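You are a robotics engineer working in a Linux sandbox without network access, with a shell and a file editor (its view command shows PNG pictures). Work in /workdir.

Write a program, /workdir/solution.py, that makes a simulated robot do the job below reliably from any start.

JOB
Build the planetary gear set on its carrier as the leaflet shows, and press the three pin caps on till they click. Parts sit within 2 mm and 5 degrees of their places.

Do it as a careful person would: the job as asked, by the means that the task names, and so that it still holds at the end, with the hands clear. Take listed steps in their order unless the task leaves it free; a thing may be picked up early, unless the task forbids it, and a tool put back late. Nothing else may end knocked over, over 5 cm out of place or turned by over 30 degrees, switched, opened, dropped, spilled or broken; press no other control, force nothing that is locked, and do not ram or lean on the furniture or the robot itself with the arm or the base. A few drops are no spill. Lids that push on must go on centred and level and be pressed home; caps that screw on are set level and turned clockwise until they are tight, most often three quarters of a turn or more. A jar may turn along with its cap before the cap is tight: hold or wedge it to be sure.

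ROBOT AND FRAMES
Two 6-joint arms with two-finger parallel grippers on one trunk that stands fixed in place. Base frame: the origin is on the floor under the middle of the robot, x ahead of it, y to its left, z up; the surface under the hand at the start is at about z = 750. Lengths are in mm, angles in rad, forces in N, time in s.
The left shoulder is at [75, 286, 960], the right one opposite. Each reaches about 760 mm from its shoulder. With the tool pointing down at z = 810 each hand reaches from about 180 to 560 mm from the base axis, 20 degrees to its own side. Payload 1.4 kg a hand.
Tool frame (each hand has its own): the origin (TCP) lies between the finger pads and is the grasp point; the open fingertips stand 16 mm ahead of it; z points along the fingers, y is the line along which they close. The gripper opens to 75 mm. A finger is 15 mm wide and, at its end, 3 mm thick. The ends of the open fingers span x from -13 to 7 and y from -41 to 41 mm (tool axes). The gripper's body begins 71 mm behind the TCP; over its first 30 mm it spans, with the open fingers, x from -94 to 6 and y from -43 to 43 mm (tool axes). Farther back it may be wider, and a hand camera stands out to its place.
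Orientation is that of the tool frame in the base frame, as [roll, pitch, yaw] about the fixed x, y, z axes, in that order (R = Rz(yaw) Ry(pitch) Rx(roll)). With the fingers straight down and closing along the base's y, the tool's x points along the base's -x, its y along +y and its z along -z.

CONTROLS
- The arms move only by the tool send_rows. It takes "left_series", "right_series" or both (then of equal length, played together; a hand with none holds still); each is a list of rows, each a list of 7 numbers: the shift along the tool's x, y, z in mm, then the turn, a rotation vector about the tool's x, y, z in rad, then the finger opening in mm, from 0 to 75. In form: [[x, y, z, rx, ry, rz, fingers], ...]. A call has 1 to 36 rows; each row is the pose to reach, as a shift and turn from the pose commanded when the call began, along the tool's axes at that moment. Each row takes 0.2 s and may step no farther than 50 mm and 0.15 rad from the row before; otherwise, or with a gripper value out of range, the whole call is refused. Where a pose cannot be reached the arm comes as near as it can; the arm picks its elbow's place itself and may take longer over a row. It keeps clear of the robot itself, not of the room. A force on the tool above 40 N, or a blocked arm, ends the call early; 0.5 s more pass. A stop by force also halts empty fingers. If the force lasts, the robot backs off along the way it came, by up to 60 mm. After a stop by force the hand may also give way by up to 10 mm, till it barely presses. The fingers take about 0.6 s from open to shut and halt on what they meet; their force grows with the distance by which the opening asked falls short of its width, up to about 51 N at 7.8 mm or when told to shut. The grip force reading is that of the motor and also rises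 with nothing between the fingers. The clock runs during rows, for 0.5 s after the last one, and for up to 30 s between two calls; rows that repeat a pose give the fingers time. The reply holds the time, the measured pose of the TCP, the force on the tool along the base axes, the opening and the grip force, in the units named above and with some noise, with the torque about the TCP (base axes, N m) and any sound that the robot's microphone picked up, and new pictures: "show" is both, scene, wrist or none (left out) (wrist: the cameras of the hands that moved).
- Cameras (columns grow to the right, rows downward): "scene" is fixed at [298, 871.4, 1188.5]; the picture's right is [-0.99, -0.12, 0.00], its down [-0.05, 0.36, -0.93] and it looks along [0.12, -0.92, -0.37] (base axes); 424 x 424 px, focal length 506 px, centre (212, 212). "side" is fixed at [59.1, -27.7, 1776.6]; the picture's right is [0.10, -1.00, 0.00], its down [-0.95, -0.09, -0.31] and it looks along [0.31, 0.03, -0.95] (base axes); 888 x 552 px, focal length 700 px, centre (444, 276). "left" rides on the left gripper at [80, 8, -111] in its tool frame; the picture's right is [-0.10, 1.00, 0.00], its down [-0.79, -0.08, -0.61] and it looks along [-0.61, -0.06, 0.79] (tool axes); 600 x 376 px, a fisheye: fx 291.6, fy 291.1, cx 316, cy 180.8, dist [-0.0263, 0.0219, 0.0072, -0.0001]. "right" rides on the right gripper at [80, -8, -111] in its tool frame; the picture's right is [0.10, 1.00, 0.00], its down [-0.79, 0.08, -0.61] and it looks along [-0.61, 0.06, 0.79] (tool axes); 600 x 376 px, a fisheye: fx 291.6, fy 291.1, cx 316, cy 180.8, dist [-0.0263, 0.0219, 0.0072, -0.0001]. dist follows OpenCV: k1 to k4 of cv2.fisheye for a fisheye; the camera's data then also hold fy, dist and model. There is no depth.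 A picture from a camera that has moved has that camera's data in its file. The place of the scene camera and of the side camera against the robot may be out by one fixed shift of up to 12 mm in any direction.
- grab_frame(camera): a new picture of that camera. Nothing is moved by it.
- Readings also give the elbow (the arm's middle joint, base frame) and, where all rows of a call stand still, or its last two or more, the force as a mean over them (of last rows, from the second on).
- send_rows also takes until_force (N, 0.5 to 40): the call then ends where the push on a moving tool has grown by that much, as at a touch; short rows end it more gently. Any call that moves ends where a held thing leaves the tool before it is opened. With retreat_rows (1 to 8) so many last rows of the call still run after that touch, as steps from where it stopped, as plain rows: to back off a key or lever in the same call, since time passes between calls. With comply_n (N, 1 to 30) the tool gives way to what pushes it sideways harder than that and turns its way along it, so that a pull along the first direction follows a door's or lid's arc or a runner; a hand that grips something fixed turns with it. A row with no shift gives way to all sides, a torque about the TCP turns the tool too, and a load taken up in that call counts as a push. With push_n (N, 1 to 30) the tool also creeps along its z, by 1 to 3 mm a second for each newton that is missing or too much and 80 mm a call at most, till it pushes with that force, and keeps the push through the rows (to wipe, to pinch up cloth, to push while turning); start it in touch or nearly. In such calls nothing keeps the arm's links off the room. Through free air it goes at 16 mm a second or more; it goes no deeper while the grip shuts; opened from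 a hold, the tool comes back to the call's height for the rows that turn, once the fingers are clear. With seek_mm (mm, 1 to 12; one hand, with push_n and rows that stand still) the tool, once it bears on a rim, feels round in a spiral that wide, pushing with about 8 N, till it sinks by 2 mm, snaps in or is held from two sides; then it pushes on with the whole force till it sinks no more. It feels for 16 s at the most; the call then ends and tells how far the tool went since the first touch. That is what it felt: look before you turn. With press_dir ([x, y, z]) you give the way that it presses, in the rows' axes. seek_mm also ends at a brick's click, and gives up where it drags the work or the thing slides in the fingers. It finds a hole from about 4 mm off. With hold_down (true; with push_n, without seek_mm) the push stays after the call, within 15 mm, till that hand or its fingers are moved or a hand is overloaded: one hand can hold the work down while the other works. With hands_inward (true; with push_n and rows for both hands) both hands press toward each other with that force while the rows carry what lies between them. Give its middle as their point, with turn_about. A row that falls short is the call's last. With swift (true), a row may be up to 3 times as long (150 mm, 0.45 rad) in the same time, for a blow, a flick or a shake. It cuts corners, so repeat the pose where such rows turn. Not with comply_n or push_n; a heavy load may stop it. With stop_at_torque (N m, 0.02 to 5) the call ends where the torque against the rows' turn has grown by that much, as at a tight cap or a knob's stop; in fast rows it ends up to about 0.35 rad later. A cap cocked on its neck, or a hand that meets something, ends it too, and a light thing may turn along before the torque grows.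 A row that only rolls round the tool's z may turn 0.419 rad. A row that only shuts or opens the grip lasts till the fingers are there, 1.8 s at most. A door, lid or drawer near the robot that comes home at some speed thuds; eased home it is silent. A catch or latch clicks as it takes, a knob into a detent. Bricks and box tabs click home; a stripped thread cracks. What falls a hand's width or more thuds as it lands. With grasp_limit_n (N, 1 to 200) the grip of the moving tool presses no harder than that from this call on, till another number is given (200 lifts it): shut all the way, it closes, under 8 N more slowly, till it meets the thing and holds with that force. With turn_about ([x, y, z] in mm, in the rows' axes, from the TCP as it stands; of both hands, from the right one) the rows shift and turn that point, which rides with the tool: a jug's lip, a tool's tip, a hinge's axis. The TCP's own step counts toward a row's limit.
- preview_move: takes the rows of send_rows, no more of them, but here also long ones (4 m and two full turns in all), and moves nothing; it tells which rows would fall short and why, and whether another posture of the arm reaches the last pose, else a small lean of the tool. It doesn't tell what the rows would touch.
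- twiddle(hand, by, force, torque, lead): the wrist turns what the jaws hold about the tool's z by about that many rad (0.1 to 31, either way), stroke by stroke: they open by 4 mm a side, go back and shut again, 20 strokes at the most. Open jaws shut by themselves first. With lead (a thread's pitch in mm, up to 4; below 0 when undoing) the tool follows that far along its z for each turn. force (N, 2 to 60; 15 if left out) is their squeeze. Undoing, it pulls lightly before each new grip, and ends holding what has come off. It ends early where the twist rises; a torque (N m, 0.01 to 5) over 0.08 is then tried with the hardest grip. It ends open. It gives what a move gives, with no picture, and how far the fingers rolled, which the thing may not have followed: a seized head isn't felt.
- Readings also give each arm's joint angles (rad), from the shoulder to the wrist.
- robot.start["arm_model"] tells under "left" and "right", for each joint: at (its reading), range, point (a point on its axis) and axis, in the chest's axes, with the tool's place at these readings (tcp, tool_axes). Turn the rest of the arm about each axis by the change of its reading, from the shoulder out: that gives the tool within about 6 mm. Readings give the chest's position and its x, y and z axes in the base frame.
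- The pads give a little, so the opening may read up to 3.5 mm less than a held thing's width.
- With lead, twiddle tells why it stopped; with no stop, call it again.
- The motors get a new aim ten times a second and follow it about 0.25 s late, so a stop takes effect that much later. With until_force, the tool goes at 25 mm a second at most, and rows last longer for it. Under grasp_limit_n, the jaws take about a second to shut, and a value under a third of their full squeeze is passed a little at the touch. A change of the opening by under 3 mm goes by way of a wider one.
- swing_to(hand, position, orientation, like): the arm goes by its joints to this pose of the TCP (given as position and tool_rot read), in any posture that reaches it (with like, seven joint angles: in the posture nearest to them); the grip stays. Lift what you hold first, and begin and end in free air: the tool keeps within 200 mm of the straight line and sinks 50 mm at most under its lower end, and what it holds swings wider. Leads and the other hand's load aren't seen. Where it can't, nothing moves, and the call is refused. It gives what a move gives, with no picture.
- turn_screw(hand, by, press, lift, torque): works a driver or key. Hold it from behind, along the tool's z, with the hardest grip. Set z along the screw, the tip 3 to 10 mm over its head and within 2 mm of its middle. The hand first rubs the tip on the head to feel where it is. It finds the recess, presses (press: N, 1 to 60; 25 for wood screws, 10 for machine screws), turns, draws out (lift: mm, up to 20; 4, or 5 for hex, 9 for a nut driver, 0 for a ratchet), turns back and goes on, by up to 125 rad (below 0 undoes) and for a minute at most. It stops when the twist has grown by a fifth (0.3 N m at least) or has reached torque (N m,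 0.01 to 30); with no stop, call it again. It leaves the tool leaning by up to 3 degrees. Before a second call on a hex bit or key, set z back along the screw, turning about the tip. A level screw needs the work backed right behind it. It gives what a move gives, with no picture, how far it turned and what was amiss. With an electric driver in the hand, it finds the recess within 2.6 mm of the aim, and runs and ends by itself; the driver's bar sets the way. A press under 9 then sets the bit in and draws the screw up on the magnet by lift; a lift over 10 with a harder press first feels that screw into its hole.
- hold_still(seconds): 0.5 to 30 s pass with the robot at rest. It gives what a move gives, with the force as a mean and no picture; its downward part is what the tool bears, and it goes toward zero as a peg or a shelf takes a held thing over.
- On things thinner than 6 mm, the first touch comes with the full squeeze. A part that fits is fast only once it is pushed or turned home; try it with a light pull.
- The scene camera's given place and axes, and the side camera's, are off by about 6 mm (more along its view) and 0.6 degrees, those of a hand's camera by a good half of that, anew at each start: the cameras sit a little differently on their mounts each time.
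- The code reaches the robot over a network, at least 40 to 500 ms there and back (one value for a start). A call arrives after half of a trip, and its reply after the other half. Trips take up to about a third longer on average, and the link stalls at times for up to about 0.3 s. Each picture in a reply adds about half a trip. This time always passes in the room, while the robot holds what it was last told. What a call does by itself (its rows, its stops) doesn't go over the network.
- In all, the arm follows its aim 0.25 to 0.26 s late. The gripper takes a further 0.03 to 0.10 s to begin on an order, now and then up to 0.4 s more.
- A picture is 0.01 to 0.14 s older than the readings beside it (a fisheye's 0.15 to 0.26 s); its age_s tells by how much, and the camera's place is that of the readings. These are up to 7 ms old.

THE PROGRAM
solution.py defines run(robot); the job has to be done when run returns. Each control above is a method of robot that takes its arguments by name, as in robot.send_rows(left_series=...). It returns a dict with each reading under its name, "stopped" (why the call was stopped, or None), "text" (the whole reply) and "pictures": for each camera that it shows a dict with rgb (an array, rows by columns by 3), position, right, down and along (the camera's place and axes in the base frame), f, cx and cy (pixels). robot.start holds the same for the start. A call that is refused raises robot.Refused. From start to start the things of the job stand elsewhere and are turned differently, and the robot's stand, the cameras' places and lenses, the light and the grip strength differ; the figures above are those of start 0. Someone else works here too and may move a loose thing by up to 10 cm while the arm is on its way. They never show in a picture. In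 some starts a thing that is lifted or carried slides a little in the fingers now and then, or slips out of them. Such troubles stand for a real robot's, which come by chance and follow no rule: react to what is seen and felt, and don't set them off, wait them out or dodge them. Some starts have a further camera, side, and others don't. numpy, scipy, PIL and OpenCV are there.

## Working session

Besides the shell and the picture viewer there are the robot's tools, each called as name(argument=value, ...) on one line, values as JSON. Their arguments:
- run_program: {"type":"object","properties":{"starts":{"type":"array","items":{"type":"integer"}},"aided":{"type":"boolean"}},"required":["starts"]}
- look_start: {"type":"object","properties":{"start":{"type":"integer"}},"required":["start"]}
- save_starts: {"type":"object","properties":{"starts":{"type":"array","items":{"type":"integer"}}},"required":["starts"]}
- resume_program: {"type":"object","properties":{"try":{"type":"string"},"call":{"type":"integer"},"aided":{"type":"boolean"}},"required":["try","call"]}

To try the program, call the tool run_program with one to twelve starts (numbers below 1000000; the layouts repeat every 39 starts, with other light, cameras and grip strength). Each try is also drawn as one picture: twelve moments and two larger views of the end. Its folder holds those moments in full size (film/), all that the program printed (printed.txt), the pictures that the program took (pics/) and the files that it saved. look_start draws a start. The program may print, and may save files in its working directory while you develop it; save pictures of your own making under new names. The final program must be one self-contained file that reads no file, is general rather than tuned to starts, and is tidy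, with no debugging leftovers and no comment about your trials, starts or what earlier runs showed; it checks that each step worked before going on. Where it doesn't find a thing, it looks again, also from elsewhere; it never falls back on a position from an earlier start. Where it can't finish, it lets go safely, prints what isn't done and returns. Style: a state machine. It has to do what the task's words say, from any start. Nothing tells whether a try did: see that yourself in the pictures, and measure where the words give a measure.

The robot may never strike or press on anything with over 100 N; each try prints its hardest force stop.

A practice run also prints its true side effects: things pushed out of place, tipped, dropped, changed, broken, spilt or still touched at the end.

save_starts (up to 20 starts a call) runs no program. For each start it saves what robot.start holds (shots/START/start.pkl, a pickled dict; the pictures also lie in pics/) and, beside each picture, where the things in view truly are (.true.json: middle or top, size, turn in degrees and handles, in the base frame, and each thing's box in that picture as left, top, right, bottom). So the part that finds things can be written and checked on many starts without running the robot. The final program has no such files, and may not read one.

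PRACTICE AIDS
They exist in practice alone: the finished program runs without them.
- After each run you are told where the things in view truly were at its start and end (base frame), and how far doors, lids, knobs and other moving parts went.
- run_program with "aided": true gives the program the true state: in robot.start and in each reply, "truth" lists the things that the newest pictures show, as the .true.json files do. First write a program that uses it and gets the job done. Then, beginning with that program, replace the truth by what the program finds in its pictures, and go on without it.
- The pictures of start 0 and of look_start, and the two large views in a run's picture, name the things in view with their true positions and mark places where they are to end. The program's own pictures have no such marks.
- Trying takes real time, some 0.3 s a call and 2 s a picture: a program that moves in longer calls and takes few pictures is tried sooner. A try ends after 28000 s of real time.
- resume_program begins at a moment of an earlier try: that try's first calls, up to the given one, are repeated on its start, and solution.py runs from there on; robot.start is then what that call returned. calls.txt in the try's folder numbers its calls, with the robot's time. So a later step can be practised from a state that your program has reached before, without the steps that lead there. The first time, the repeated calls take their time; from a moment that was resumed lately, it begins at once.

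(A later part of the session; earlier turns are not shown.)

```bash
cd /workdir && cat src/30_view.py src/40_world.py
```

```text
# ---------------------------------------------------------------- pictures

FINE = (2.5, 2, 1.5, 1.5)
COARSE = (12, 10, 8, 6, 4, *FINE)


def sample(image, pixels):
    flat = np.asarray(pixels, np.float32).reshape(-1, 2)
    padded = np.pad(flat, ((0, -len(flat) % 512 + 512), (0, 0))).reshape(-1, 512, 2)
    values = cv2.remap(image, padded, None, cv2.INTER_LINEAR)
    return values.reshape(-1, *image.shape[2:])[:len(flat)].reshape(np.shape(pixels)[:-1] + image.shape[2:])


def past_stand(points, eye):
    """Which points eye sees past the front edge of the robot's stand."""
    share = np.minimum(1, (STAND_TOP - points[..., 2]) / (eye[2] - points[..., 2]))
    return points[..., 0] + share * (eye[0] - points[..., 0]) > STAND_FRONT


class View:
    """A hand camera's picture, with the best estimate of where the tool was."""

    def __init__(self, picture, tool, mount, opening):
        self.lens, self.tool, self.mount, self.opening = picture, tool, mount, opening
        self.rgb = picture["rgb"].astype(np.float32)
        self.clear = self._clear_pixels()

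    @property
    def camera(self):
        return self.tool @ self.mount

    @property
    def eye(self):
        return self.camera[:3, 3]

    def project(self, points):
        local, lens = carry(inverse(self.camera), points), self.lens
        off_axis = length(local[..., :2]) + 1e-9
        angle = np.arctan2(off_axis, local[..., 2])
        bent = angle * np.polyval([*lens["dist"][::-1], 1], angle ** 2)
        return local[..., :2] * (bent / off_axis)[..., None] * [lens["f"], lens["fy"]] + [lens["cx"], lens["cy"]]

    def _clear_pixels(self):
        """1 where the picture shows the room rather than the gripper or the lens's rim."""
        clear = np.zeros(self.rgb.shape[:2], np.uint8)
        cv2.circle(clear, (int(self.lens["cx"]), int(self.lens["cy"])), 292, 1, -1)
        clear[:2], clear[:, :2], clear[:, -2:], clear[262:] = 0, 0, 0, 0
        for side in (-1, 1):
            corners = self.project(carry(self.tool, finger_points(FINGER, self.opening, side)))
            for piece in (corners[:7], corners[4:]):
                cv2.fillConvexPoly(clear, cv2.convexHull(np.round(piece).astype(np.int32)), 0)
        return cv2.erode(clear, np.ones((5, 5), np.uint8)).astype(np.float32)

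    def shows(self, points):
        return (sample(self.clear, self.project(points)) > 0.99) & past_stand(points, self.eye)

    def cues(self):
        """Per pixel: how unlike the green mat, how bright (log) and how orange it is."""
        smooth = cv2.GaussianBlur(self.rgb, (0, 0), 0.9)
        red, green, blue = np.moveaxis(smooth, 2, 0)
        mat = (self.clear > 0) & (green > 1.08 * np.maximum(red, blue) + 1)
        if mat.sum() > 500:
            smooth = smooth * np.float32([40, 58, 45] / np.median(smooth[mat], 0))
        red, green, blue = np.moveaxis(smooth, 2, 0)
        light = smooth.mean(2) + 8
        foreign = np.clip(1.15 - (green - np.maximum(red, blue)) / light / 0.2, 0, 1)
        orange = np.clip((np.minimum(red, 1.5 * green) - blue) / (light + 12) / 0.45, 0, 1) * (red > 0.95 * green)
        return np.dstack([foreign, np.log(light / 56), orange, np.ones_like(light)]) * self.clear[..., None]

    def contrast(self, pixels, normals, outwards, offsets):
        """The strength of the edge across each normal, at these offsets along it (half a pixel apart)."""
        offsets = np.r_[offsets[0] - 1, offsets[0] - 0.5, offsets, offsets[-1] + 0.5, offsets[-1] + 1]
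        line = pixels[:, None] + offsets[:, None] * normals[:, None]
        along = normals[:, None, ::-1] * [1, -1]
        profile = sum(sample(self.rgb, line + k * along) for k in (-0.8, 0, 0.8)) / 3
        slope = profile[:, 4:] + profile[:, 3:-1] - profile[:, 1:-3] - profile[:, :-4]
        strength = length(slope) * (slope.sum(2) * outwards[:, None] >= 0)
        return strength / (profile.mean((1, 2))[:, None] + 40)


@dataclass
class Fit:
    pose: np.ndarray
    support: float          # share of the edge points in view that lie on an edge of the picture
    seen: float             # share of the edge points that are in view

    def good(self, support=0.5, seen=0.3):
        return self.support >= support and self.seen >= seen


def trace_edges(view, edges, solids, pose, blockers=()):
    """The points of the edges that the view should show, in the part's frame."""
    eye = carry(inverse(pose), view.eye)
    traced = [edge.trace(eye) for edge in edges]
    points, normals, tangents = (np.vstack(column) for column in zip(*traced))
    outwards = np.concatenate([np.full(len(t[0]), edge.outwards) for edge, t in zip(edges, traced)])
    shown = view.shows(carry(pose, points))
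    for owner, bodies in ((pose, solids), *blockers):
        relative = inverse(owner) @ pose
        for solid in bodies:
            shown &= ~solid.hides(carry(relative, points), carry(relative, eye))
    return points[shown], normals[shown], tangents[shown], outwards[shown], shown.mean()


def edge_pixels(view, pose, points, normals, tangents):
    pixels = view.project(carry(pose, points))
    across = unit(view.project(carry(pose, points + 0.1 * tangents)) - pixels)[:, ::-1] * [1, -1]
    out = view.project(carry(pose, points + 0.1 * normals)) - pixels
    return pixels, across * np.where((across * out).sum(1) < 0, -1, 1)[:, None]


def pixel_slopes(view, pose, points, across):
    """How far the points move across their edges with a change of the pose."""
    world = carry(pose, points)
    moves = view.project(world[:, None] + 0.01 * np.eye(3)) - view.project(world)[:, None]
    return np.einsum("nip,np,nij->nj", moves * 100, across, lever(world - pose[:3, 3]))


def align(view, trace, pose, spread, reach, widths=FINE):
    """Fit traced edges to the picture, starting from a pose that is right to within spread.

    A search of all shifts of up to reach pixels comes first, then rounds of robust least
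    squares, in which each point looks for its edge within these widths.
    """
    change, stiffness, fresh = np.zeros(6), np.diag(1 / np.square(spread)), True
    for width in (reach, *widths):
        current = nudged(pose, change)
        points, normals, tangents, outwards, seen = trace(current)
        if len(points) < 6:
            return Fit(pose, 0.0, seen)
        pixels, across = edge_pixels(view, current, points, normals, tangents)
        offsets = np.arange(-2 * np.ceil(width) - 1, 2 * np.ceil(width) + 2) / 2
        strength = view.contrast(pixels, across, outwards, offsets)
        index = np.arange(len(points))
        if fresh:
            fresh = False
            shifts = np.stack(np.meshgrid(offsets[1::2], offsets[1::2]), -1).reshape(-1, 2)
            shifts = shifts[length(shifts) <= reach]
            votes = np.sqrt(strength)[index, np.round(2 * (shifts @ across.T - offsets[0])).astype(int)].mean(1)
            miss = across @ shifts[np.argmax(votes * (1 - 0.1 * (length(shifts) / reach) ** 2))]
            weight = np.ones(len(points))
        else:
            peak = 1 + np.argmax((strength * np.exp(-0.5 * (offsets / width) ** 2))[:, 1:-1], 1)
            before, best, after = (strength[index, peak + k] for k in (-1, 0, 1))
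            miss = offsets[peak] + np.clip((after - before) / (4 * (2 * best - before - after) + 1e-6), -0.5, 0.5)
            found = (best >= np.maximum(before, after)) & (best > 0.2)
            weight = found * np.minimum(1, best / 0.6) / (1 + (3 * miss / width) ** 2)
        slopes = pixel_slopes(view, current, points, across)
        weighted = slopes.T * weight * min(4, 120 / len(points))
        change = change + np.linalg.solve(weighted @ slopes + stiffness, weighted @ miss - stiffness @ change)
    return Fit(nudged(pose, change), float(np.mean(found & (np.abs(miss) < 0.8))), seen)


def fit_shape(view, shape, pose, spread, reach, blockers=(), widths=FINE):
    return align(view, lambda at: trace_edges(view, shape.edges, shape.solids, at, blockers), pose, spread, reach, widths)


def fit_fingers(view):
    """Where the fingers really are, as a pose of the tool."""
    lines = [np.linspace(*finger_points([a, b], view.opening, side), count)
             for side in (-1, 1) for a, b, count in FINGER_OUTLINE]
    tangents = np.vstack([np.gradient(line, axis=0) for line in lines])
    traced = np.vstack(lines), tangents, unit(tangents), np.zeros(len(tangents)), 1.0
    starts = [shifted(view.tool, depth * view.camera[:3, 2]) for depth in range(-15, 16, 3)]
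    fits = [align(view, lambda at: traced, start, spread_of(5, 5, 0.05 * DEG, 0.05 * DEG), 14) for start in starts]
    return max(fits, key=lambda fit: fit.support)


def spread_of(shift, height, tilt, yaw):
    return np.array([shift, shift, height, tilt, tilt, yaw])


class TopView:
    """A view's cues as maps of level planes, one cell to a square millimetre."""
    FOREIGN, LIGHT, ORANGE = range(3)

    def __init__(self, view, middle, half_width):
        self.view, self.cues, self.planes = view, view.cues(), {}
        steps = np.arange(4 * (half_width // 2) + 1.0) - half_width
        self.cells = np.stack(np.meshgrid(middle[0] + steps, middle[1] + steps, indexing="ij"), -1)
        self.steep = length(self.cells - view.eye[:2]) < 1.5 * (view.eye[2] - TABLE)

    def would_show(self, part):
        rim = carry(part.pose, polar(part.kind.radius + 8, np.arange(8) * np.pi / 4, [[0], [part.kind.height]]))
        return bool(self.view.shows(rim).all() and length(part.place - self.view.eye[:2]) < 1.1 * (self.view.eye[2] - TABLE))

    def plane(self, height):
        if height not in self.planes:
            points = np.dstack([self.cells, np.full(self.steep.shape, TABLE + height)])
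            coarse = self.view.project(points[::4, ::4]).astype(np.float32)
            cues = cv2.remap(self.cues, sample(coarse, (self.cells - self.cells[0, 0])[..., ::-1] / 4), None, cv2.INTER_LINEAR)
            self.planes[height] = cues * past_stand(points, self.view.eye)[..., None]
        return self.planes[height]

    def mean(self, cue, height, inner, outer, share=0.75):
        """A cue's mean over a ring round each cell; NaN where too little of the ring is in view."""
        steps = np.arange(-np.ceil(outer), np.ceil(outer) + 1)
        distance = np.hypot(steps[:, None], steps)
        ring = np.float32((distance >= inner) & (distance <= outer))
        total, shown = cv2.split(cv2.filter2D(self.plane(height)[..., [cue, 3]].copy(), -1, ring / ring.sum(),
                                              borderType=cv2.BORDER_CONSTANT))
        return np.where(shown > share, total / np.maximum(shown, share), np.nan)

    def likeness(self, kind):
        """Per cell, the tests that a part of this kind standing there passes with values above 0."""
        def body(*ring):
            return (self.mean(self.FOREIGN, *ring) - 0.65) / 0.3

        def mat(*ring):
            return (0.55 - self.mean(self.FOREIGN, *ring, share=0.4)) / 0.4

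        def light(*ring):
            return self.mean(self.LIGHT, *ring)

        def orange(*ring):
            return self.mean(self.ORANGE, *ring)

        def steel(*ring):
            return np.minimum((light(*ring) - 0.3) / 0.3, (0.4 - orange(*ring)) / 0.2)

        if kind is CARRIER:
            return body(30, 45, 55), mat(0, 84, 92), light(30, 45, 55) - light(30, 61, 65) - 0.1, orange(8, 62, 72) * 20 - 0.3
        if kind is RING:
            return steel(19, 51, 56), mat(10, 5, 30), mat(10, 68, 74), light(19, 51, 56) - light(19, 38, 45)
        if kind is SPIDER:
            arms = self.mean(self.FOREIGN, 4, 24, 38)
            return steel(16, 13, 16), light(16, 13, 16) - light(16, 0, 9) - 0.3, mat(2, 48, 54), 1 - abs(arms - 0.45) / 0.25
        if kind is SUN:
            return body(20, 0, 17), body(3, 0, 17), body(46, 0, 10), mat(10, 28, 33), (-0.2 - light(20, 0, 17)) / 0.5
        if kind is PLANET:
            return steel(20, 9, 12.5), body(3, 9, 12.5), mat(10, 24, 28), light(20, 9, 12.5) - light(20, 0, 6) - 0.3
        if kind is WASHER:
            return (orange(2, 0, 12) - 0.25) / 0.5, (0.2 - orange(2, 15, 19)) / 0.2, mat(2, 17, 24)
        if kind is BEARING:
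            return steel(20, 5.5, 7.5), body(10, 0, 6), mat(10, 14, 18), light(20, 5.5, 7.5) - light(20, 0, 3.5) - 0.2
        hole = np.maximum(*(light(z, 5.5, 7.5) - light(z, 0, 3.5) for z in (11, 17)))
        return (body(10, 0, 6), body(2, 0, 6), mat(5, 12, 15), (0.3 - hole) / 0.2, (1.1 - light(11, 0, 6)) / 0.5,
                (0.15 - orange(10, 0, 6)) / 0.1)

    def candidates(self, kind):
        """The likeliest places of a kind, each with the margin of its weakest test."""
        tests = np.minimum(np.nan_to_num(self.likeness(kind), nan=-1), 1.5)
        score = np.where((tests.min(0) > 0) & self.steep, tests.min(0) + tests.mean(0), 0)
        for _ in range(kind.count + 3):
            cell = np.unravel_index(score.argmax(), score.shape)
            if score[cell] <= 0:
                return
            yield self.cells[cell], tests.min(0)[cell]
            score[length(self.cells - self.cells[cell]) < kind.radius + 6] = 0


def rest_height(kind):
    return TABLE + DISC_HEIGHT * (kind is CARRIER)


def locate(view, kind, pose, reach):
    """Fit a part near the given upright pose, finding the turn of arms or pins as well."""
    spread = spread_of(8, length(pose[:3, 3] - view.eye) / 100, 0.7 * DEG, 4 * DEG)
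    if kind is CARRIER:
        spread = spread_of(15, 15, 4 * DEG, 4 * DEG)
        pose = fit_shape(view, replace(kind, edges=kind.edges[:1], solids=()), pose, spread, reach, widths=COARSE).pose
    elif kind is SPIDER:
        pose = fit_shape(view, replace(kind, edges=kind.edges[:2], solids=()), pose, spread, reach).pose
    else:
        return fit_shape(view, kind, pose, spread, reach)
    return fit_shape(view, kind, best_turn(view, kind, pose, 60), spread, 2)


def locate_washer(view, orange, pose, reach):
    """Fit a washer, which may lie aslant, starting from the outline of its patch of colour."""
    sight = view.eye - pose[:3, 3]
    axes = np.linalg.svd(sight[None])[2][1:]
    pixels = view.project(pose[:3, 3] + (np.dstack(np.mgrid[-80:81, -80:81])[..., ::-1] / 4) @ axes)
    outline = max(cv2.findContours(np.uint8(sample(orange, pixels) > 0.6), cv2.RETR_EXTERNAL, cv2.CHAIN_APPROX_NONE)[0],
                  key=len, default=[])
    flat = fit_shape(view, WASHER, pose, spread_of(8, length(sight) / 50, 8 * DEG, DEG), reach)
    if flat.support > 0.65 or len(outline) < 100:
        return flat
    middle, (narrow, wide), angle = cv2.fitEllipse(outline)
    local = (outline[:, 0] - middle) @ spin(angle * DEG * UP)[:2, :2]
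    miss = (1 - 1 / length(local / [narrow / 2, wide / 2])) * length(local) / 4
    centre = pose[:3, 3] + (np.array(middle) - 80) / 4 @ axes
    if not 90 < wide < 112 or narrow > 0.8 * wide or not view.shows(centre + polar(15, np.arange(8) * np.pi / 4)[:, :2] @ axes).all():
        return flat
    slant = np.arccos(np.clip((narrow - 8) / (wide - 4), 0, 1))
    axis = unit(sight) * np.cos(slant) + polar(np.sin(slant), angle * DEG)[:2] @ axes
    axis = max(axis, 2 * (axis @ unit(sight)) * unit(sight) - axis, key=lambda axis: axis[2])
    return Fit(frame(spin(turn_from_upright(axis)), centre - axis), float(np.mean(np.abs(miss) < 0.5)), 1.0)


def best_turn(view, shape, pose, degrees, blockers=()):
    """The pose turned about its axis, by so many degrees at most, to where the edges are strongest."""
    turns = [pose @ upright([0, 0, 0], yaw) for yaw in np.arange(-degrees, degrees + 1, 1.5) * DEG]
    return max(turns, key=lambda turned: edge_strength(view, shape, turned, blockers))


def edge_strength(view, shape, pose, blockers):
    points, normals, tangents, outwards, _ = trace_edges(view, shape.edges, shape.solids, pose, blockers)
    if not len(points):
        return 0.0
    pixels, across = edge_pixels(view, pose, points, normals, tangents)
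    return np.sqrt(view.contrast(pixels, across, outwards, np.array([-0.5, 0, 0.5])).max(1)).mean()


def covers(shape, pose, point, eye):
    """Whether a part takes up the spot of the picture where a point is seen."""
    beyond = point + (point - eye) * (point[2] - TABLE + 3) / (eye[2] - point[2])
    beyond, eye = carry(inverse(pose), [beyond, eye])
    return any(solid.hides(beyond[None], eye)[0] for solid in shape.solids)


def detect(top, kinds, known=()):
    """The parts on the table that a top view shows, as (kind, fit) pairs; known are (shape, pose) pairs."""
    found, taken, view, eye = [], list(known), top.view, top.view.eye
    for kind in kinds:
        for place, margin in top.candidates(kind):
            pose = upright([*place, rest_height(kind)])
            if any(covers(*other, pose[:3, 3] + 0.7 * kind.height * UP, eye) for other in taken):
                continue
            reach = np.ceil(1 + 1500 / length(pose[:3, 3] - eye))
            fit = locate_washer(view, top.cues[..., top.ORANGE], pose, reach) if kind is WASHER else locate(view, kind, pose, reach)
            if kind is CAP:     # dark and in its own shadow, it shows better as a blot than by its edges
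                fit.support = (fit.support + min(margin, 1)) / 2 - 0.05
            if fit.good(0.45 if len(kind.edges) > 2 or kind is PLANET else 0.55, 0.5):
                found.append((kind, fit))
                taken.append((kind, fit.pose))
    return found


# ---------------------------------------------------------------- map and calibration

@dataclass(eq=False)
class Part:
    kind: Kind
    pose: np.ndarray
    belief: float = 0.0     # rises with each sighting, falls when its place is seen empty
    present: bool = True
    trusted: bool = False   # whether the calibration may rest on it
    handed: bool = False    # whether it has been set down on its way
    shape: Kind = None      # its kind's, together with what has been built onto it
    normals: list = field(default_factory=list)     # pairs of axes that look alike from where it was seen

    def __post_init__(self):
        self.shape = self.kind

    def build_on(self, step):
        self.shape = replace(self.shape, edges=self.shape.edges + tuple(e.moved(step.seat) for e in step.kind.edges),
                             solids=self.shape.solids + tuple(s.moved(step.seat) for s in step.kind.solids))

    @property
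    def place(self):
        return self.pose[:2, 3]

    @property
    def slant(self):
        """The turn out of the level that agrees best with the last sightings."""
        pairs = np.array(self.normals[-4:] or [(UP, UP)])
        options = pairs.reshape(-1, 3)
        misses = length(options[:, None, None] - pairs).min(2).sum(1) + 0.15 * length(options - UP)
        return turn_from_upright(options[misses.argmin()])

    @property
    def aslant(self):
        return length(self.slant) > 15 * DEG

    @property
    def perched(self):
        """Whether it lies on or against something."""
        return self.aslant or self.pose[2, 3] > TABLE + 4


@dataclass(eq=False)
class Shot:
    """One picture's lines of sight to points of parts."""
    hand: str
    reading: np.ndarray
    effects: np.ndarray     # of the arm's errors on the tool's pose
    drift: np.ndarray = field(default_factory=lambda: np.zeros(6))
    sights: list = field(default_factory=list)


class Mat:
    """Where the table has been seen bare. Anything else is taken to be the higher the wider it is."""
    CELL = 2.0
    CORNER = np.array([120.0, -560.0])
    CELLS = np.dstack([CORNER + CELL * np.dstack(np.mgrid[:340, :560]), np.full((340, 560), TABLE)])

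    def __init__(self):
        self.bare = self.weight = self.room = self.depth = np.zeros(self.CELLS.shape[:2], np.float32)

    def note(self, view, cues):
        """Average a view in; near and new ones count the most."""
        foreign, _, _, clear = cv2.split(cv2.remap(cues, view.project(self.CELLS).astype(np.float32), None, cv2.INTER_LINEAR))
        distance = length(self.CELLS - view.eye)
        shown = (clear > 0.99) & past_stand(self.CELLS, view.eye) & (distance < min(380.0, 2 * (view.eye[2] - TABLE)))
        weight = shown * (250 / distance) ** 4
        share = weight / (self.weight + weight + 1e-9)
        self.bare = np.float32(self.bare + share * ((foreign < 0.42) - self.bare))
        self.weight = np.minimum(self.weight + weight, 3.0)

    def vacate(self, part):
        self.bare = np.maximum(self.bare, length(self.CELLS[..., :2] - part.place) < part.kind.radius + 3)

    def refresh(self, parts):
        """Work out the distances to and into what is neither bare mat nor one of these parts."""
        known = np.uint8(self.bare > 0.3)
        for part in parts:
            row, column = np.round((part.place - self.CORNER) / self.CELL).astype(int)
            cv2.circle(known, (int(column), int(row)), int((part.kind.radius + 5) / self.CELL), 1, -1)
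        known = cv2.morphologyEx(known, cv2.MORPH_CLOSE, np.ones((3, 3), np.uint8))
        self.room, self.depth = (self.CELL * cv2.distanceTransform(mask, cv2.DIST_L2, 3) for mask in (known, 1 - known))

    def skyline(self, parts):
        """How high things reach near each cell; any of the loose parts might have been moved there."""
        self.refresh(parts)
        heights = np.maximum(self.height_of(self.depth), max([20] + [p.kind.height for p in parts if p.kind is not CARRIER]))
        for part in parts:
            top = part.pose[2, 3] - TABLE + max(solid.top for solid in part.shape.solids)
            heights = np.maximum(heights, top * (length(self.CELLS[..., :2] - part.place) < part.kind.radius + 5))
        return cv2.dilate(np.float32(TABLE + heights), cv2.getStructuringElement(cv2.MORPH_ELLIPSE, (19, 19)))

    @staticmethod
    def height_of(depth):
        return 12 + 1.4 * np.minimum(depth, 60)

    def at(self, layer, points):
        return sample(layer, (points[..., 1::-1] - self.CORNER[::-1]) / self.CELL)

    def clearance(self, points):
        above = points[:, 2] - TABLE - self.height_of(self.at(self.depth, points))
        return np.maximum(self.at(self.room, points) + 3 - self.at(self.depth, points), above).min()


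class World:
    """The parts' places and the arms' errors, adjusted together to agree with all pictures.

    An arm's errors are offsets of its joints, its base and its tool. What these leave
    unexplained in a picture (play, sag) is that picture's drift.
    """
    ERROR_SPREAD = np.r_[np.array([1.5, 1.5, 1.5, 2, 2, 3]) * DEG,
                         spread_of(2, 2, 0.3 * DEG, 0.1 * DEG), spread_of(1.5, 1.5, 0.4 * DEG, 0.4 * DEG)]
    DRIFT_SPREAD = spread_of(1.4, 1.3, 0.35 * DEG, 0.2 * DEG)
    SIGHT_SPREAD = 0.0016

    def __init__(self):
        self.errors = {hand: np.zeros(len(self.ERROR_SPREAD)) for hand in HANDS}
        self.mounts, self.parts, self.shots, self.mat = {}, [], [], Mat()
        self.failures = []      # places and headings at which the hand has failed in this step

    def standing(self):
        return [part for part in self.parts if part.present]

    def of_kind(self, kind):
        return sorted((p for p in self.parts if p.kind is kind and p.present), key=lambda p: -p.belief)

    def tool_pose(self, shot):
        return nudged(shot.reading, shot.effects @ self.errors[shot.hand] + shot.drift)

    def add_sight(self, shot, view, part, pose):
        """Note that the shot shows the part at this pose."""
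        if part.kind is CARRIER:
            points = np.vstack([polar(58, np.arange(6) * np.pi / 3), PINS + PIN_TOP * UP])
        else:
            points = np.array([part.kind.height * UP])
        if part.kind is SPIDER or part.kind is CARRIER:
            turn = yaw_of(part.pose) - yaw_of(pose)
            pose = pose @ upright([0, 0, 0], turn - wrapped(turn, 2 * np.pi / 3))
        if part.kind is WASHER:
            sight, axis = unit(view.eye - pose[:3, 3]), pose[:3, 2]
            part.normals.append((axis, 2 * (axis @ sight) * sight - axis))
        rays = unit(carry(inverse(view.camera) @ pose, points))
        shot.sights += [(part, point, ray) for point, ray in zip(points, rays)]

    def turn(self, part, angle):
        """Note that a part has been turned; earlier sightings stay with the points that they were of."""
        part.pose = part.pose @ upright([0, 0, 0], angle)
        for shot in self.shots:
            shot.sights = [(owner, point @ spin(angle * UP) if owner is part else point, ray) for owner, point, ray in shot.sights]

    def adjust(self, rounds=2):
        """Least squares over all shots, with each shot's drift eliminated on the way."""
        parts = [part for part in self.parts if part.trusted]
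        shots = [shot for shot in self.shots if any(part.trusted for part, _, _ in shot.sights)]
        size = len(self.ERROR_SPREAD)
        spread = np.concatenate([self.ERROR_SPREAD] * 2 + [[100, 100, 6 if p.kind is WASHER else 0.01, 1] for p in parts])
        rests = [rest_height(p.kind) + p.aslant * p.kind.radius * np.sin(length(p.slant)) for p in parts]
        for _ in range(rounds):
            normal = np.diag(spread ** -2.0)
            offsets = [[0, 0, part.pose[2, 3] - rest, 0] for part, rest in zip(parts, rests)]
            pull = -normal @ np.concatenate([self.errors[hand] for hand in HANDS] + offsets)
            drifts = []
            for shot in shots:
                miss, by_drift, by_rest = self._misses(shot, parts, len(spread))
                inner = np.linalg.inv(by_drift.T @ by_drift + np.diag(self.DRIFT_SPREAD ** -2.0))
                link, own = by_drift.T @ by_rest, -by_drift.T @ miss - shot.drift / self.DRIFT_SPREAD ** 2
                normal += by_rest.T @ by_rest - link.T @ inner @ link
                pull += -by_rest.T @ miss - link.T @ inner @ own
                drifts.append((inner @ own, inner @ link))
            step = np.linalg.solve(normal, pull)
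            for shot, (own, link) in zip(shots, drifts):
                shot.drift = shot.drift + own - link @ step
            for index, hand in enumerate(HANDS):
                self.errors[hand] = self.errors[hand] + step[index * size:(index + 1) * size]
            for part, (x, y, z, yaw) in zip(parts, step[2 * size:].reshape(-1, 4)):
                part.pose = nudged(part.pose, np.array([x, y, z, 0, 0, yaw]))

    def _misses(self, shot, parts, unknowns):
        """By how much the shot's lines of sight miss their points, and the slopes of that."""
        tool, size = self.tool_pose(shot), len(self.ERROR_SPREAD)
        camera = tool @ self.mounts[shot.hand]
        owners, points, rays = zip(*(sight for sight in shot.sights if sight[0].trusted))
        origins = np.array([part.pose[:3, 3] for part in owners])
        points = np.array([carry(part.pose, point) for part, point in zip(owners, points)])
        rays, offsets = np.array(rays) @ camera[:3, :3].T, points - camera[:3, 3]
        across = (np.eye(3) - rays[:, :, None] * rays[:, None]) / (length(offsets) * self.SIGHT_SPREAD)[:, None, None]
        miss = np.einsum("nij,nj->ni", across, offsets)
        if shot.drift.any():
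            trust = 1 / np.sqrt(1 + (length(miss) / 3) ** 2)
            across, miss = across * trust[:, None, None], miss * trust[:, None]
        by_drift = -(across @ lever(points - tool[:3, 3])).reshape(-1, 6)
        by_rest = np.zeros((len(by_drift), unknowns))
        first = HANDS.index(shot.hand) * size
        by_rest[:, first:first + size] = by_drift @ shot.effects
        for row, (part, slopes) in enumerate(zip(owners, across @ lever(points - origins))):
            first = 2 * size + 4 * parts.index(part)
            by_rest[3 * row:3 * row + 3, first:first + 4] = slopes[:, [0, 1, 2, 5]]
        return miss.ravel(), by_drift, by_rest
```

```bash
cd /workdir && cat src/50_arm.py src/55_scout.py
```

```text
# ---------------------------------------------------------------- an arm

SHOULDER_ROOM = 70.0        # the robot keeps a hand this far from the axis of its own shoulder
OPEN_HAND = hand_points(FULL_OPEN)
STIFFNESS = np.array([80, 80, 80, 10, 10, 10]) * 1000.0      # of the joints, N mm per rad
ELBOW_SWAY = 0.014          # the most that the elbow of a stretched arm may turn per mm of sway


def under_stand(reading):
    """By how much a tool pose would have to rise for the hand to keep clear of the robot's stand."""
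    points = carry(reading, OPEN_HAND)
    return np.max(STAND_TOP - points[points[:, 0] < STAND_FRONT, 2], initial=0.0)


class Setback(Exception):
    """A step did not work out; it may be tried again."""


class Arm:
    """One arm, moved by true poses: its readings corrected by the world's calibration.

    Its aim is the pose commanded, reckoned as the reading that this would lead to in free air.
    """

    def __init__(self, robot, hand, world):
        self.robot, self.hand, self.world = robot, hand, world
        self.chain = Chain(robot.start, hand)
        self.drift, self.sway_angle, self.clicked = np.zeros(6), 0.0, False
        self._note(robot.start)
        self.aim, self.order, self.barred = self.reading, FULL_OPEN, []
        lens = robot.start["pictures"][hand]
        axes = Rotation.from_matrix(np.transpose([lens["right"], lens["down"], lens["along"]])).as_matrix()
        self.given_mount = world.mounts[hand] = inverse(self.reading) @ frame(axes, lens["position"])

    def _note(self, reply):
        axes = Rotation.from_euler("xyz", reply[self.hand + "_tool_rot"]).as_matrix()
        self.reading = frame(axes, reply[self.hand + "_position"])
        self.angles = np.array(reply[self.hand + "_joint angles"])[Chain.JOINTS]
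        self.opening = reply[self.hand + "_width"]
        self.force = np.array(reply[self.hand + "_contact_force"])
        self.clicked |= any(word in str(reply.get("heard", "")) for word in ("snap", "click"))

    def effects(self, angles):
        """How the errors of joints, base and tool change the tool's pose."""
        pose, by_joints = self.chain.forward(angles)
        by_base = np.vstack([lever(pose[:3, 3] - self.chain.base)[0], np.eye(6)[3:]])
        return np.hstack([by_joints, by_base, np.kron(np.eye(2), pose[:3, :3])])

    def error(self, angles):
        return self.effects(angles) @ self.world.errors[self.hand] + self.drift

    @property
    def pose(self):
        return nudged(self.reading, self.error(self.angles))

    def angles_for(self, goal):
        """The joint readings at which the tool is truly at goal, or None."""
        angles = self.chain.solve(goal)
        for _ in range(2):
            if angles is not None:
                angles = self.chain.solve(nudged(goal, -self.error(angles)), angles)
        return angles

    def slack(self, goal):
        return self.chain.slack(self.angles_for(goal))

    def reaches(self, goal, slack):
        """Whether the tool gets there with the hand clear of the robot's stand and of the arm's own shoulder."""
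        if self.slack(goal) < slack or any(stride(goal, barred, 10) < 2 for barred in self.barred):
            return False
        reading = self.reading_for(goal)
        return not under_stand(reading) and length((carry(reading, OPEN_HAND) - self.chain.base)[:, :2]).min() > SHOULDER_ROOM

    def overhead(self, pose, height):
        """The joint readings for a pose raised to a height, and drawn in if that is too far; or None."""
        inwards = unit((self.chain.base - pose[:3, 3]) * [1, 1, 0])
        for back in (0, 15, 30, 50, 70):
            angles = self.angles_for(shifted(pose, back * inwards + max(0.0, height - pose[2, 3]) * UP))
            if self.chain.slack(angles) > 0.02:
                return angles
        return None

    def reading_for(self, goal):
        angles = self.angles_for(goal)
        if angles is None:
            raise Setback("a pose is out of reach")
        return self.chain.forward(angles)[0]

    def send(self, aims, **options):
        """Play these commanded poses and return the last reply."""
        aims = [pose for last, aim in zip([self.aim, *aims], aims) for pose in straight(last, aim, 45)]
        for first in range(0, len(aims), 36):
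            batch = aims[first:first + 36]
            rows = [[*map(float, change_to(inverse(self.aim) @ aim, np.eye(4))), self.order] for aim in batch]
            reply = self.robot.send_rows(**{self.hand + "_series": rows}, **options)
            self._note(reply)
            self.aim = batch[-1]
            if reply["stopped"] or ("out of reach" in reply["text"] and stride(self.aim, self.reading, 20) > 1):
                self.aim = self.reading
                raise Setback(reply["stopped"] or "the arm did not get there")
        return reply

    def line_to(self, aim, pace):
        return straight(self.aim, aim, pace)

    def shift(self, offset, pace):
        self.send(self.line_to(shifted(self.aim, offset), pace))

    def relax(self, weight=0.0, point=FINGERTIP):
        """Take the load off whatever the tool bears on, all but the weight of a part that it is about to let go."""
        level = self.reading
        self.send(self.line_to(self.pushing(level, -weight * UP, point), 12))
        self.aim = level

    def pushing(self, reading, force, point):
        """The aim at which a point of the tool, held up at this reading, pushes with a force."""
        pose, slopes = self.chain.forward(self.angles)
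        torques = slopes.T @ np.r_[force, np.cross(pose[:3, :3] @ point, force)]
        return self.chain.forward(self.angles + torques / STIFFNESS)[0] @ inverse(pose) @ reading

    def softness(self, point):
        """How far the aim has to sink for each newton of a push straight down."""
        return self.reading[2, 3] - self.pushing(self.reading, -UP, point)[2, 3]

    def swayed(self, aim, row, sway):
        """A row's aim, swaying through the middle in ever new directions to free the joints from their friction."""
        self.sway_angle += 17 * DEG
        way = polar(1, self.sway_angle)
        elbow = abs(np.linalg.solve(self.chain.forward(self.angles)[1], np.r_[way, 0, 0, 0])[2])
        return shifted(aim, way * sway * np.sin(row * np.pi / 3) / max(1.0, elbow / ELBOW_SWAY))

    def wiggle(self, aim, sway=2.0):
        change = change_to(aim, self.aim)
        self.send([self.swayed(nudged(self.aim, change * row / 12), row, sway) for row in range(1, 13)])

    def descend(self, goal, free=0.0, push=3.0, sway=2.0, point=FINGERTIP):
        """Wiggle down to goal, or until a point of the tool bears on something with push newtons.

        Down to the height free over goal nothing is in the way, and the aim learns from what
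        the readings miss it by. Returns the height over goal at which it ends.
        """
        wanted = self.reading_for(goal)
        height = self.reading[2, 3] - wanted[2, 3]
        lag = 0.0 if height > free else max(0.0, self.reading[2, 3] - self.aim[2, 3])
        while height > 0.8 and lag < (push - 0.3) * self.softness(point):
            step = np.clip(height - free if height > free + 2.5 else height, 2.5, 7.0)
            if lag > 3:
                step = min(step, push * self.softness(point) - lag + 1)
            aim = raised(wanted, self.aim[2, 3] - wanted[2, 3] - step)
            if lag > 3 and height < free + 2.5:
                aim = self.pushing(raised(wanted, height), -UP * (lag + step) / self.softness(point), point)
            self.wiggle(aim, sway)
            steering, before, height = height > free + 0.5, height, self.reading[2, 3] - wanted[2, 3]
            lag = max(0.0, lag + step - (before - height))
            if steering:
                lag = 0.0 if before - height > 0.85 * step else np.clip(self.reading[2, 3] - self.aim[2, 3], 0, lag)
            if steering and lag < 2:
                self.aim = nudged(self.aim, change_to(raised(self.reading, -lag), self.aim) * [0.7, 0.7, 1, 0.7, 0.7, 0.7])
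            note("descend", change_to(self.reading, wanted)[:3], change_to(self.reading, wanted)[3:] / DEG, "lead", change_to(self.aim, self.reading)[:3], "lag %.1f" % lag, self.force)
        return height

    def rock(self, goal, point, tilt, twist):
        """Bear down on a part that is held up over goal, tilting it round and round. Returns its height afterwards."""
        wanted = self.reading_for(goal)
        level = raised(wanted, self.reading[2, 3] - wanted[2, 3])
        pivot, start, aims = carry(level, point), self.sway_angle, []
        for row in range(1, 25):
            turn = polar(tilt * min(3, row, 24 - row) / 3, start + row * np.pi / 6, twist * np.sin(row * np.pi / 6))
            for share in (1, 0.6, 0.3, 0):
                aim = self.pushing(frame(spin(share * turn), pivot) @ frame(at=-pivot) @ level, -3 * UP, point)
                if self.chain.slack(self.chain.solve(aim, self.angles)) > 0.02:
                    break
            aims.append(self.swayed(aim, row, 5))
        self.send(aims)
        note("rock", change_to(self.reading, wanted)[:3], change_to(self.reading, wanted)[3:] / DEG, "lead", change_to(self.aim, self.reading)[:3], self.force)
        return self.reading[2, 3] - wanted[2, 3]

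    def swing(self, stops, pace, rise=None):
        """The rows' poses from one set of joint readings to another, over the stand.

        They do not dip on the way; or else rise tells by how much each true pose is to be raised or lowered.
        """
        postures, index = np.linspace(*stops, 81), np.arange(81)
        poses = [self.chain.forward(angles)[0] for angles in postures]
        needs = np.maximum(0, np.linspace(poses[0][2, 3], poses[-1][2, 3], 81) - [pose[2, 3] for pose in poses])
        if rise:
            needs = [rise(nudged(pose, self.error(angles))) for pose, angles in zip(poses, postures)]
        needs = [need + under_stand(raised(pose, need)) for pose, need in zip(poses, needs)]
        poses = [raised(pose, np.max(needs - 2.0 * abs(index - k))) for k, pose in enumerate(poses)]
        rows = np.cumsum([0] + [stride(b, a, pace) for a, b in zip(poses, poses[1:])])
        return [poses[k] for k in np.searchsorted(rows, np.linspace(0, rows[-1], int(rows[-1]) + 2) - 1e-9)]

    def travel(self, goal, height, pace=35, rise=None):
        """Go to a pose, swinging by the joints at the given height, or as low as rise allows if the arm can."""
        if length(self.aim[:3, 3] - self.reading[:3, 3]) > 12:
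            self.relax()
        stops = [self.angles if self.pose[2, 3] > height else self.overhead(self.pose, height)]
        self.drift = np.zeros(6)
        stops.append(self.overhead(goal, height))
        if any(angles is None for angles in stops):
            raise Setback("the way is out of reach")
        swing = self.swing(stops, pace)
        if rise:
            low = self.swing([self.angles, self.chain.solve(self.reading_for(goal))], pace, rise)
            note("low %.2f" % min(self.chain.slack(self.chain.solve(pose)) for pose in low), [round(pose[2, 3]) for pose in low], "high", round(max(pose[2, 3] for pose in swing)))
            if all(self.chain.slack(self.chain.solve(pose)) > -0.03 for pose in low):
                swing = low
        self.barred.append(goal)
        self.send(self.line_to(swing[0], pace) + swing[1:] + straight(swing[-1], self.reading_for(goal), pace))
        self.barred.pop()

    def grip(self, opening):
        self.order = float(np.clip(opening, 0, FULL_OPEN))
        self.send([self.aim] * 2)

    def look(self):
        """A new picture, and the shot that its sightings go into."""
        return self.view_of(self.send([self.aim], show="wrist")["pictures"][self.hand])

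    def view_of(self, picture):
        axes = Rotation.from_matrix(np.transpose([picture["right"], picture["down"], picture["along"]])).as_matrix()
        self.reading = frame(axes, picture["position"]) @ inverse(self.given_mount)
        shot = Shot(self.hand, self.reading, self.effects(self.angles))
        return View(picture, self.pose, self.world.mounts[self.hand], self.opening), shot


# ---------------------------------------------------------------- looking around

WORKPLACE = np.array([420.0, 65.0, TABLE + DISC_HEIGHT])      # where the hands first look for the carrier
CALIBRATION_VIEWS = ((330, 0, 0), (260, 0, 0), (240, 50, 0), (240, -50, 0), (250, 20, 30), (250, -20, 25),
                     (300, 30, 0), (300, -30, 0), (300, 0, 20))                   # distance, askew, least lean
SURVEY_ROWS = ((150, 0), (255, 0), (350, 8), (395, 25))       # the camera's x and the hand's lean
SURVEY_LINES = {"left": (60, 240, 420), "right": (0, -160, -330)}
TRACKING = spread_of(4, 3, 1 * DEG, 1.5 * DEG)                # how far off the carrier may appear


def viewpoint(arm, eye, heading, lean):
    axes = tool_axes(heading, lean)
    return frame(axes, eye - axes @ arm.world.mounts[arm.hand][:3, 3])


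def vantage(arm, target, distance, askew=0.0, least_lean=0, floor=SAFE_HEIGHT):
    """The reachable tool pose with a view of a point that is most like the one asked for, or None."""
    out = target - arm.chain.base
    for turn, lean in product((0, 40, -40, 80, -80), least_lean + np.r_[0:56:5, -10, -20]):
        heading, slant = np.arctan2(out[1], out[0]) + askew + turn * DEG, (lean + 23) * DEG
        pose = viewpoint(arm, target - distance * polar(np.sin(slant), heading, -np.cos(slant)), heading, lean * DEG)
        pose = raised(pose, max(0.0, floor - pose[2, 3], under_stand(shifted(pose, [-20, 0, -20]))))
        if past_stand(target - [18, 0, 0], carry(pose, arm.given_mount[:3, 3])) and arm.reaches(pose, 0.08):
            return pose
    return None


def top_view(view):
    """The top view of the piece of table that a view shows best."""
    height = view.eye[2] - TABLE
    ahead = unit(view.camera[:2, 2])
    return TopView(view, view.eye[:2] + 0.65 * height * ahead, int(min(0.95 * height, 240)))


def track_carrier(view, carrier, kind, pose):
    """Fit the carrier, behind a part at this pose; it may have been turned a little on its stand."""
    shape, spread, blockers = carrier.shape, TRACKING, [(pose, kind.solids)]
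    fit = fit_shape(view, shape, carrier.pose, spread, 8, blockers)
    if kind is CAP:
        shape, spread = shape.core, spread_of(3, 1, 0.3 * DEG, 2 * DEG)
        fit = fit_shape(view, shape, fit.pose, spread, 6, blockers)
    pose = best_turn(view, shape, fit.pose, 12, blockers)
    if abs(wrapped(yaw_of(pose) - yaw_of(fit.pose))) > 1 * DEG:
        turned = fit_shape(view, shape, pose, spread, 2, blockers)
        if turned.support > max(0.4, fit.support + 0.1):
            return turned
    return fit


def take_bearings(arm, view, carrier, kind, pose):
    """Tell the hand's place from how a view shows the carrier. Returns the carrier's fit."""
    fit = track_carrier(view, carrier, kind, pose)
    note("carrier", change_to(fit.pose, carrier.pose)[:3], change_to(fit.pose, carrier.pose)[3:] / DEG, "%.2f %.2f" % (fit.support, fit.seen))
    angle = wrapped(yaw_of(fit.pose) - yaw_of(carrier.pose))
    if abs(angle) > 1.5 * DEG and fit.good(0.4, 0.1):
        say("carrier turned %.1f" % (angle / DEG))
        arm.world.turn(carrier, angle)
    if fit.good(0.3, 0.1):
        arm.drift = arm.drift + change_to(carrier.pose @ inverse(fit.pose) @ view.tool, view.tool)
    return fit


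def learn_from(arm, view, shot):
    """Adjust map and calibration to a new shot, and take its drift as the arm's."""
    world = arm.world
    world.shots.append(shot)
    world.adjust()
    if any(part.trusted for part, _, _ in shot.sights):
        arm.drift = shot.drift
    view.tool = arm.pose


def observe(arm):
    """Take a picture and bring the map up to date with it. Returns the parts that it shows."""
    world = arm.world
    view, shot = arm.look()
    top, carrier, shown = top_view(view), world.of_kind(CARRIER)[0], {}
    fit = fit_shape(view, carrier.shape, carrier.pose, TRACKING, 8)
    items = []  # dev
    if fit.good(0.5, 0.3):
        world.add_sight(shot, view, carrier, fit.pose)
        items.append((carrier.shape, fit.pose, "%.2f" % fit.support))  # dev
    for kind, fit in detect(top, KINDS[1:], [(carrier.shape, carrier.pose)]):
        if length(fit.pose[:2, 3] - carrier.place) < 80:
            continue
        items.append((kind, fit.pose, "%s %.2f" % (kind.name[:3], fit.support)))  # dev
        sight = fit.pose[:3, 3] - view.eye
        part = next((p for p in world.of_kind(kind) if p not in shown and
                     length(np.cross(unit(sight), p.pose[:3, 3] - view.eye)) < 5 + 0.035 * length(sight)), None)
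        if part is None:
            part = Part(kind, upright([*fit.pose[:2, 3], TABLE], yaw_of(fit.pose)))
            world.parts.append(part)
        else:
            part.trusted = True
        world.add_sight(shot, view, part, fit.pose)
        shown[part] = min(1.0, (fit.support - 0.42) / 0.22)
    keep("observe", view, *items)
    for part in world.standing():
        weight = min(2.0, (280 / length(part.pose[:3, 3] - view.eye)) ** 2)
        if part in shown:
            part.belief = min(part.belief + weight * shown[part], 4.0)
        elif part is not carrier and top.would_show(part):
            part.belief -= 0.6 * weight
            part.present = part.belief > 0
    learn_from(arm, view, shot)
    world.mat.note(view, top.cues)
    return shown


def calibrate_camera(arm, views):
    """Set the camera's place on the hand by where its pictures show the open fingers."""
    lens = dict(views[0].lens, rgb=np.mean([view.rgb for view in views], 0))
    fit = fit_fingers(View(lens, np.eye(4), arm.given_mount, views[0].opening))
    note("mount", arm.hand, fit.pose[:3, 3], fit.support)
    if fit.support > 0.45:
        views[-1].mount = arm.world.mounts[arm.hand] = inverse(fit.pose) @ arm.given_mount


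def calibrate_arm(arm, carrier):
    """View the carrier from several sides, finding it first if need be. Returns it."""
    world, views, sightings = arm.world, [], 0
    arm.order = FULL_OPEN
    for index, (distance, askew, lean) in enumerate(CALIBRATION_VIEWS):
        target = carrier.pose[:3, 3] if carrier else WORKPLACE + polar(70.0 * (index > 0), 2.4 * index)
        pose = vantage(arm, target, distance if sightings else 330, askew * DEG, lean, SAFE_HEIGHT + 20)
        if pose is None or sightings == 6:
            continue
        arm.travel(pose, SAFE_HEIGHT + 20)
        view, shot = arm.look()
        views.append(view)
        calibrate_camera(arm, views)
        found = detect(TopView(view, target[:2], 130 if sightings else 200), [CARRIER])
        note("calib", arm.hand, index, [(f.pose[:3, 3], f.support) for _, f in found])
        keep("calib", view, *[(CARRIER, f.pose, "%.2f" % f.support) for _, f in found])
        for _, fit in found[:1]:
            if carrier is None:
                carrier = Part(CARRIER, upright([*fit.pose[:2, 3], rest_height(CARRIER)], yaw_of(fit.pose)), 9, trusted=True)
                world.parts.append(carrier)
            world.add_sight(shot, view, carrier, fit.pose)
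            learn_from(arm, view, shot)
            sightings += 1
    if sightings < 2:
        raise Setback("the carrier is not in sight")
    return carrier


def survey_side(arm, round_=0):
    """Observe the arm's half of the table; each round looks from other places."""
    shift = polar(45.0 * (round_ > 0), 2.4 * round_, -12.0 * round_)
    arm.order = FULL_OPEN
    for line, y in enumerate(SURVEY_LINES[arm.hand]):
        for x, lean in SURVEY_ROWS[::1 if line % 2 else -1]:
            pose = viewpoint(arm, shift + [x, y, 1000], 0, lean * DEG)
            if arm.reaches(pose, 0.05):
                arm.travel(pose, SAFE_HEIGHT)
                observe(arm)
```

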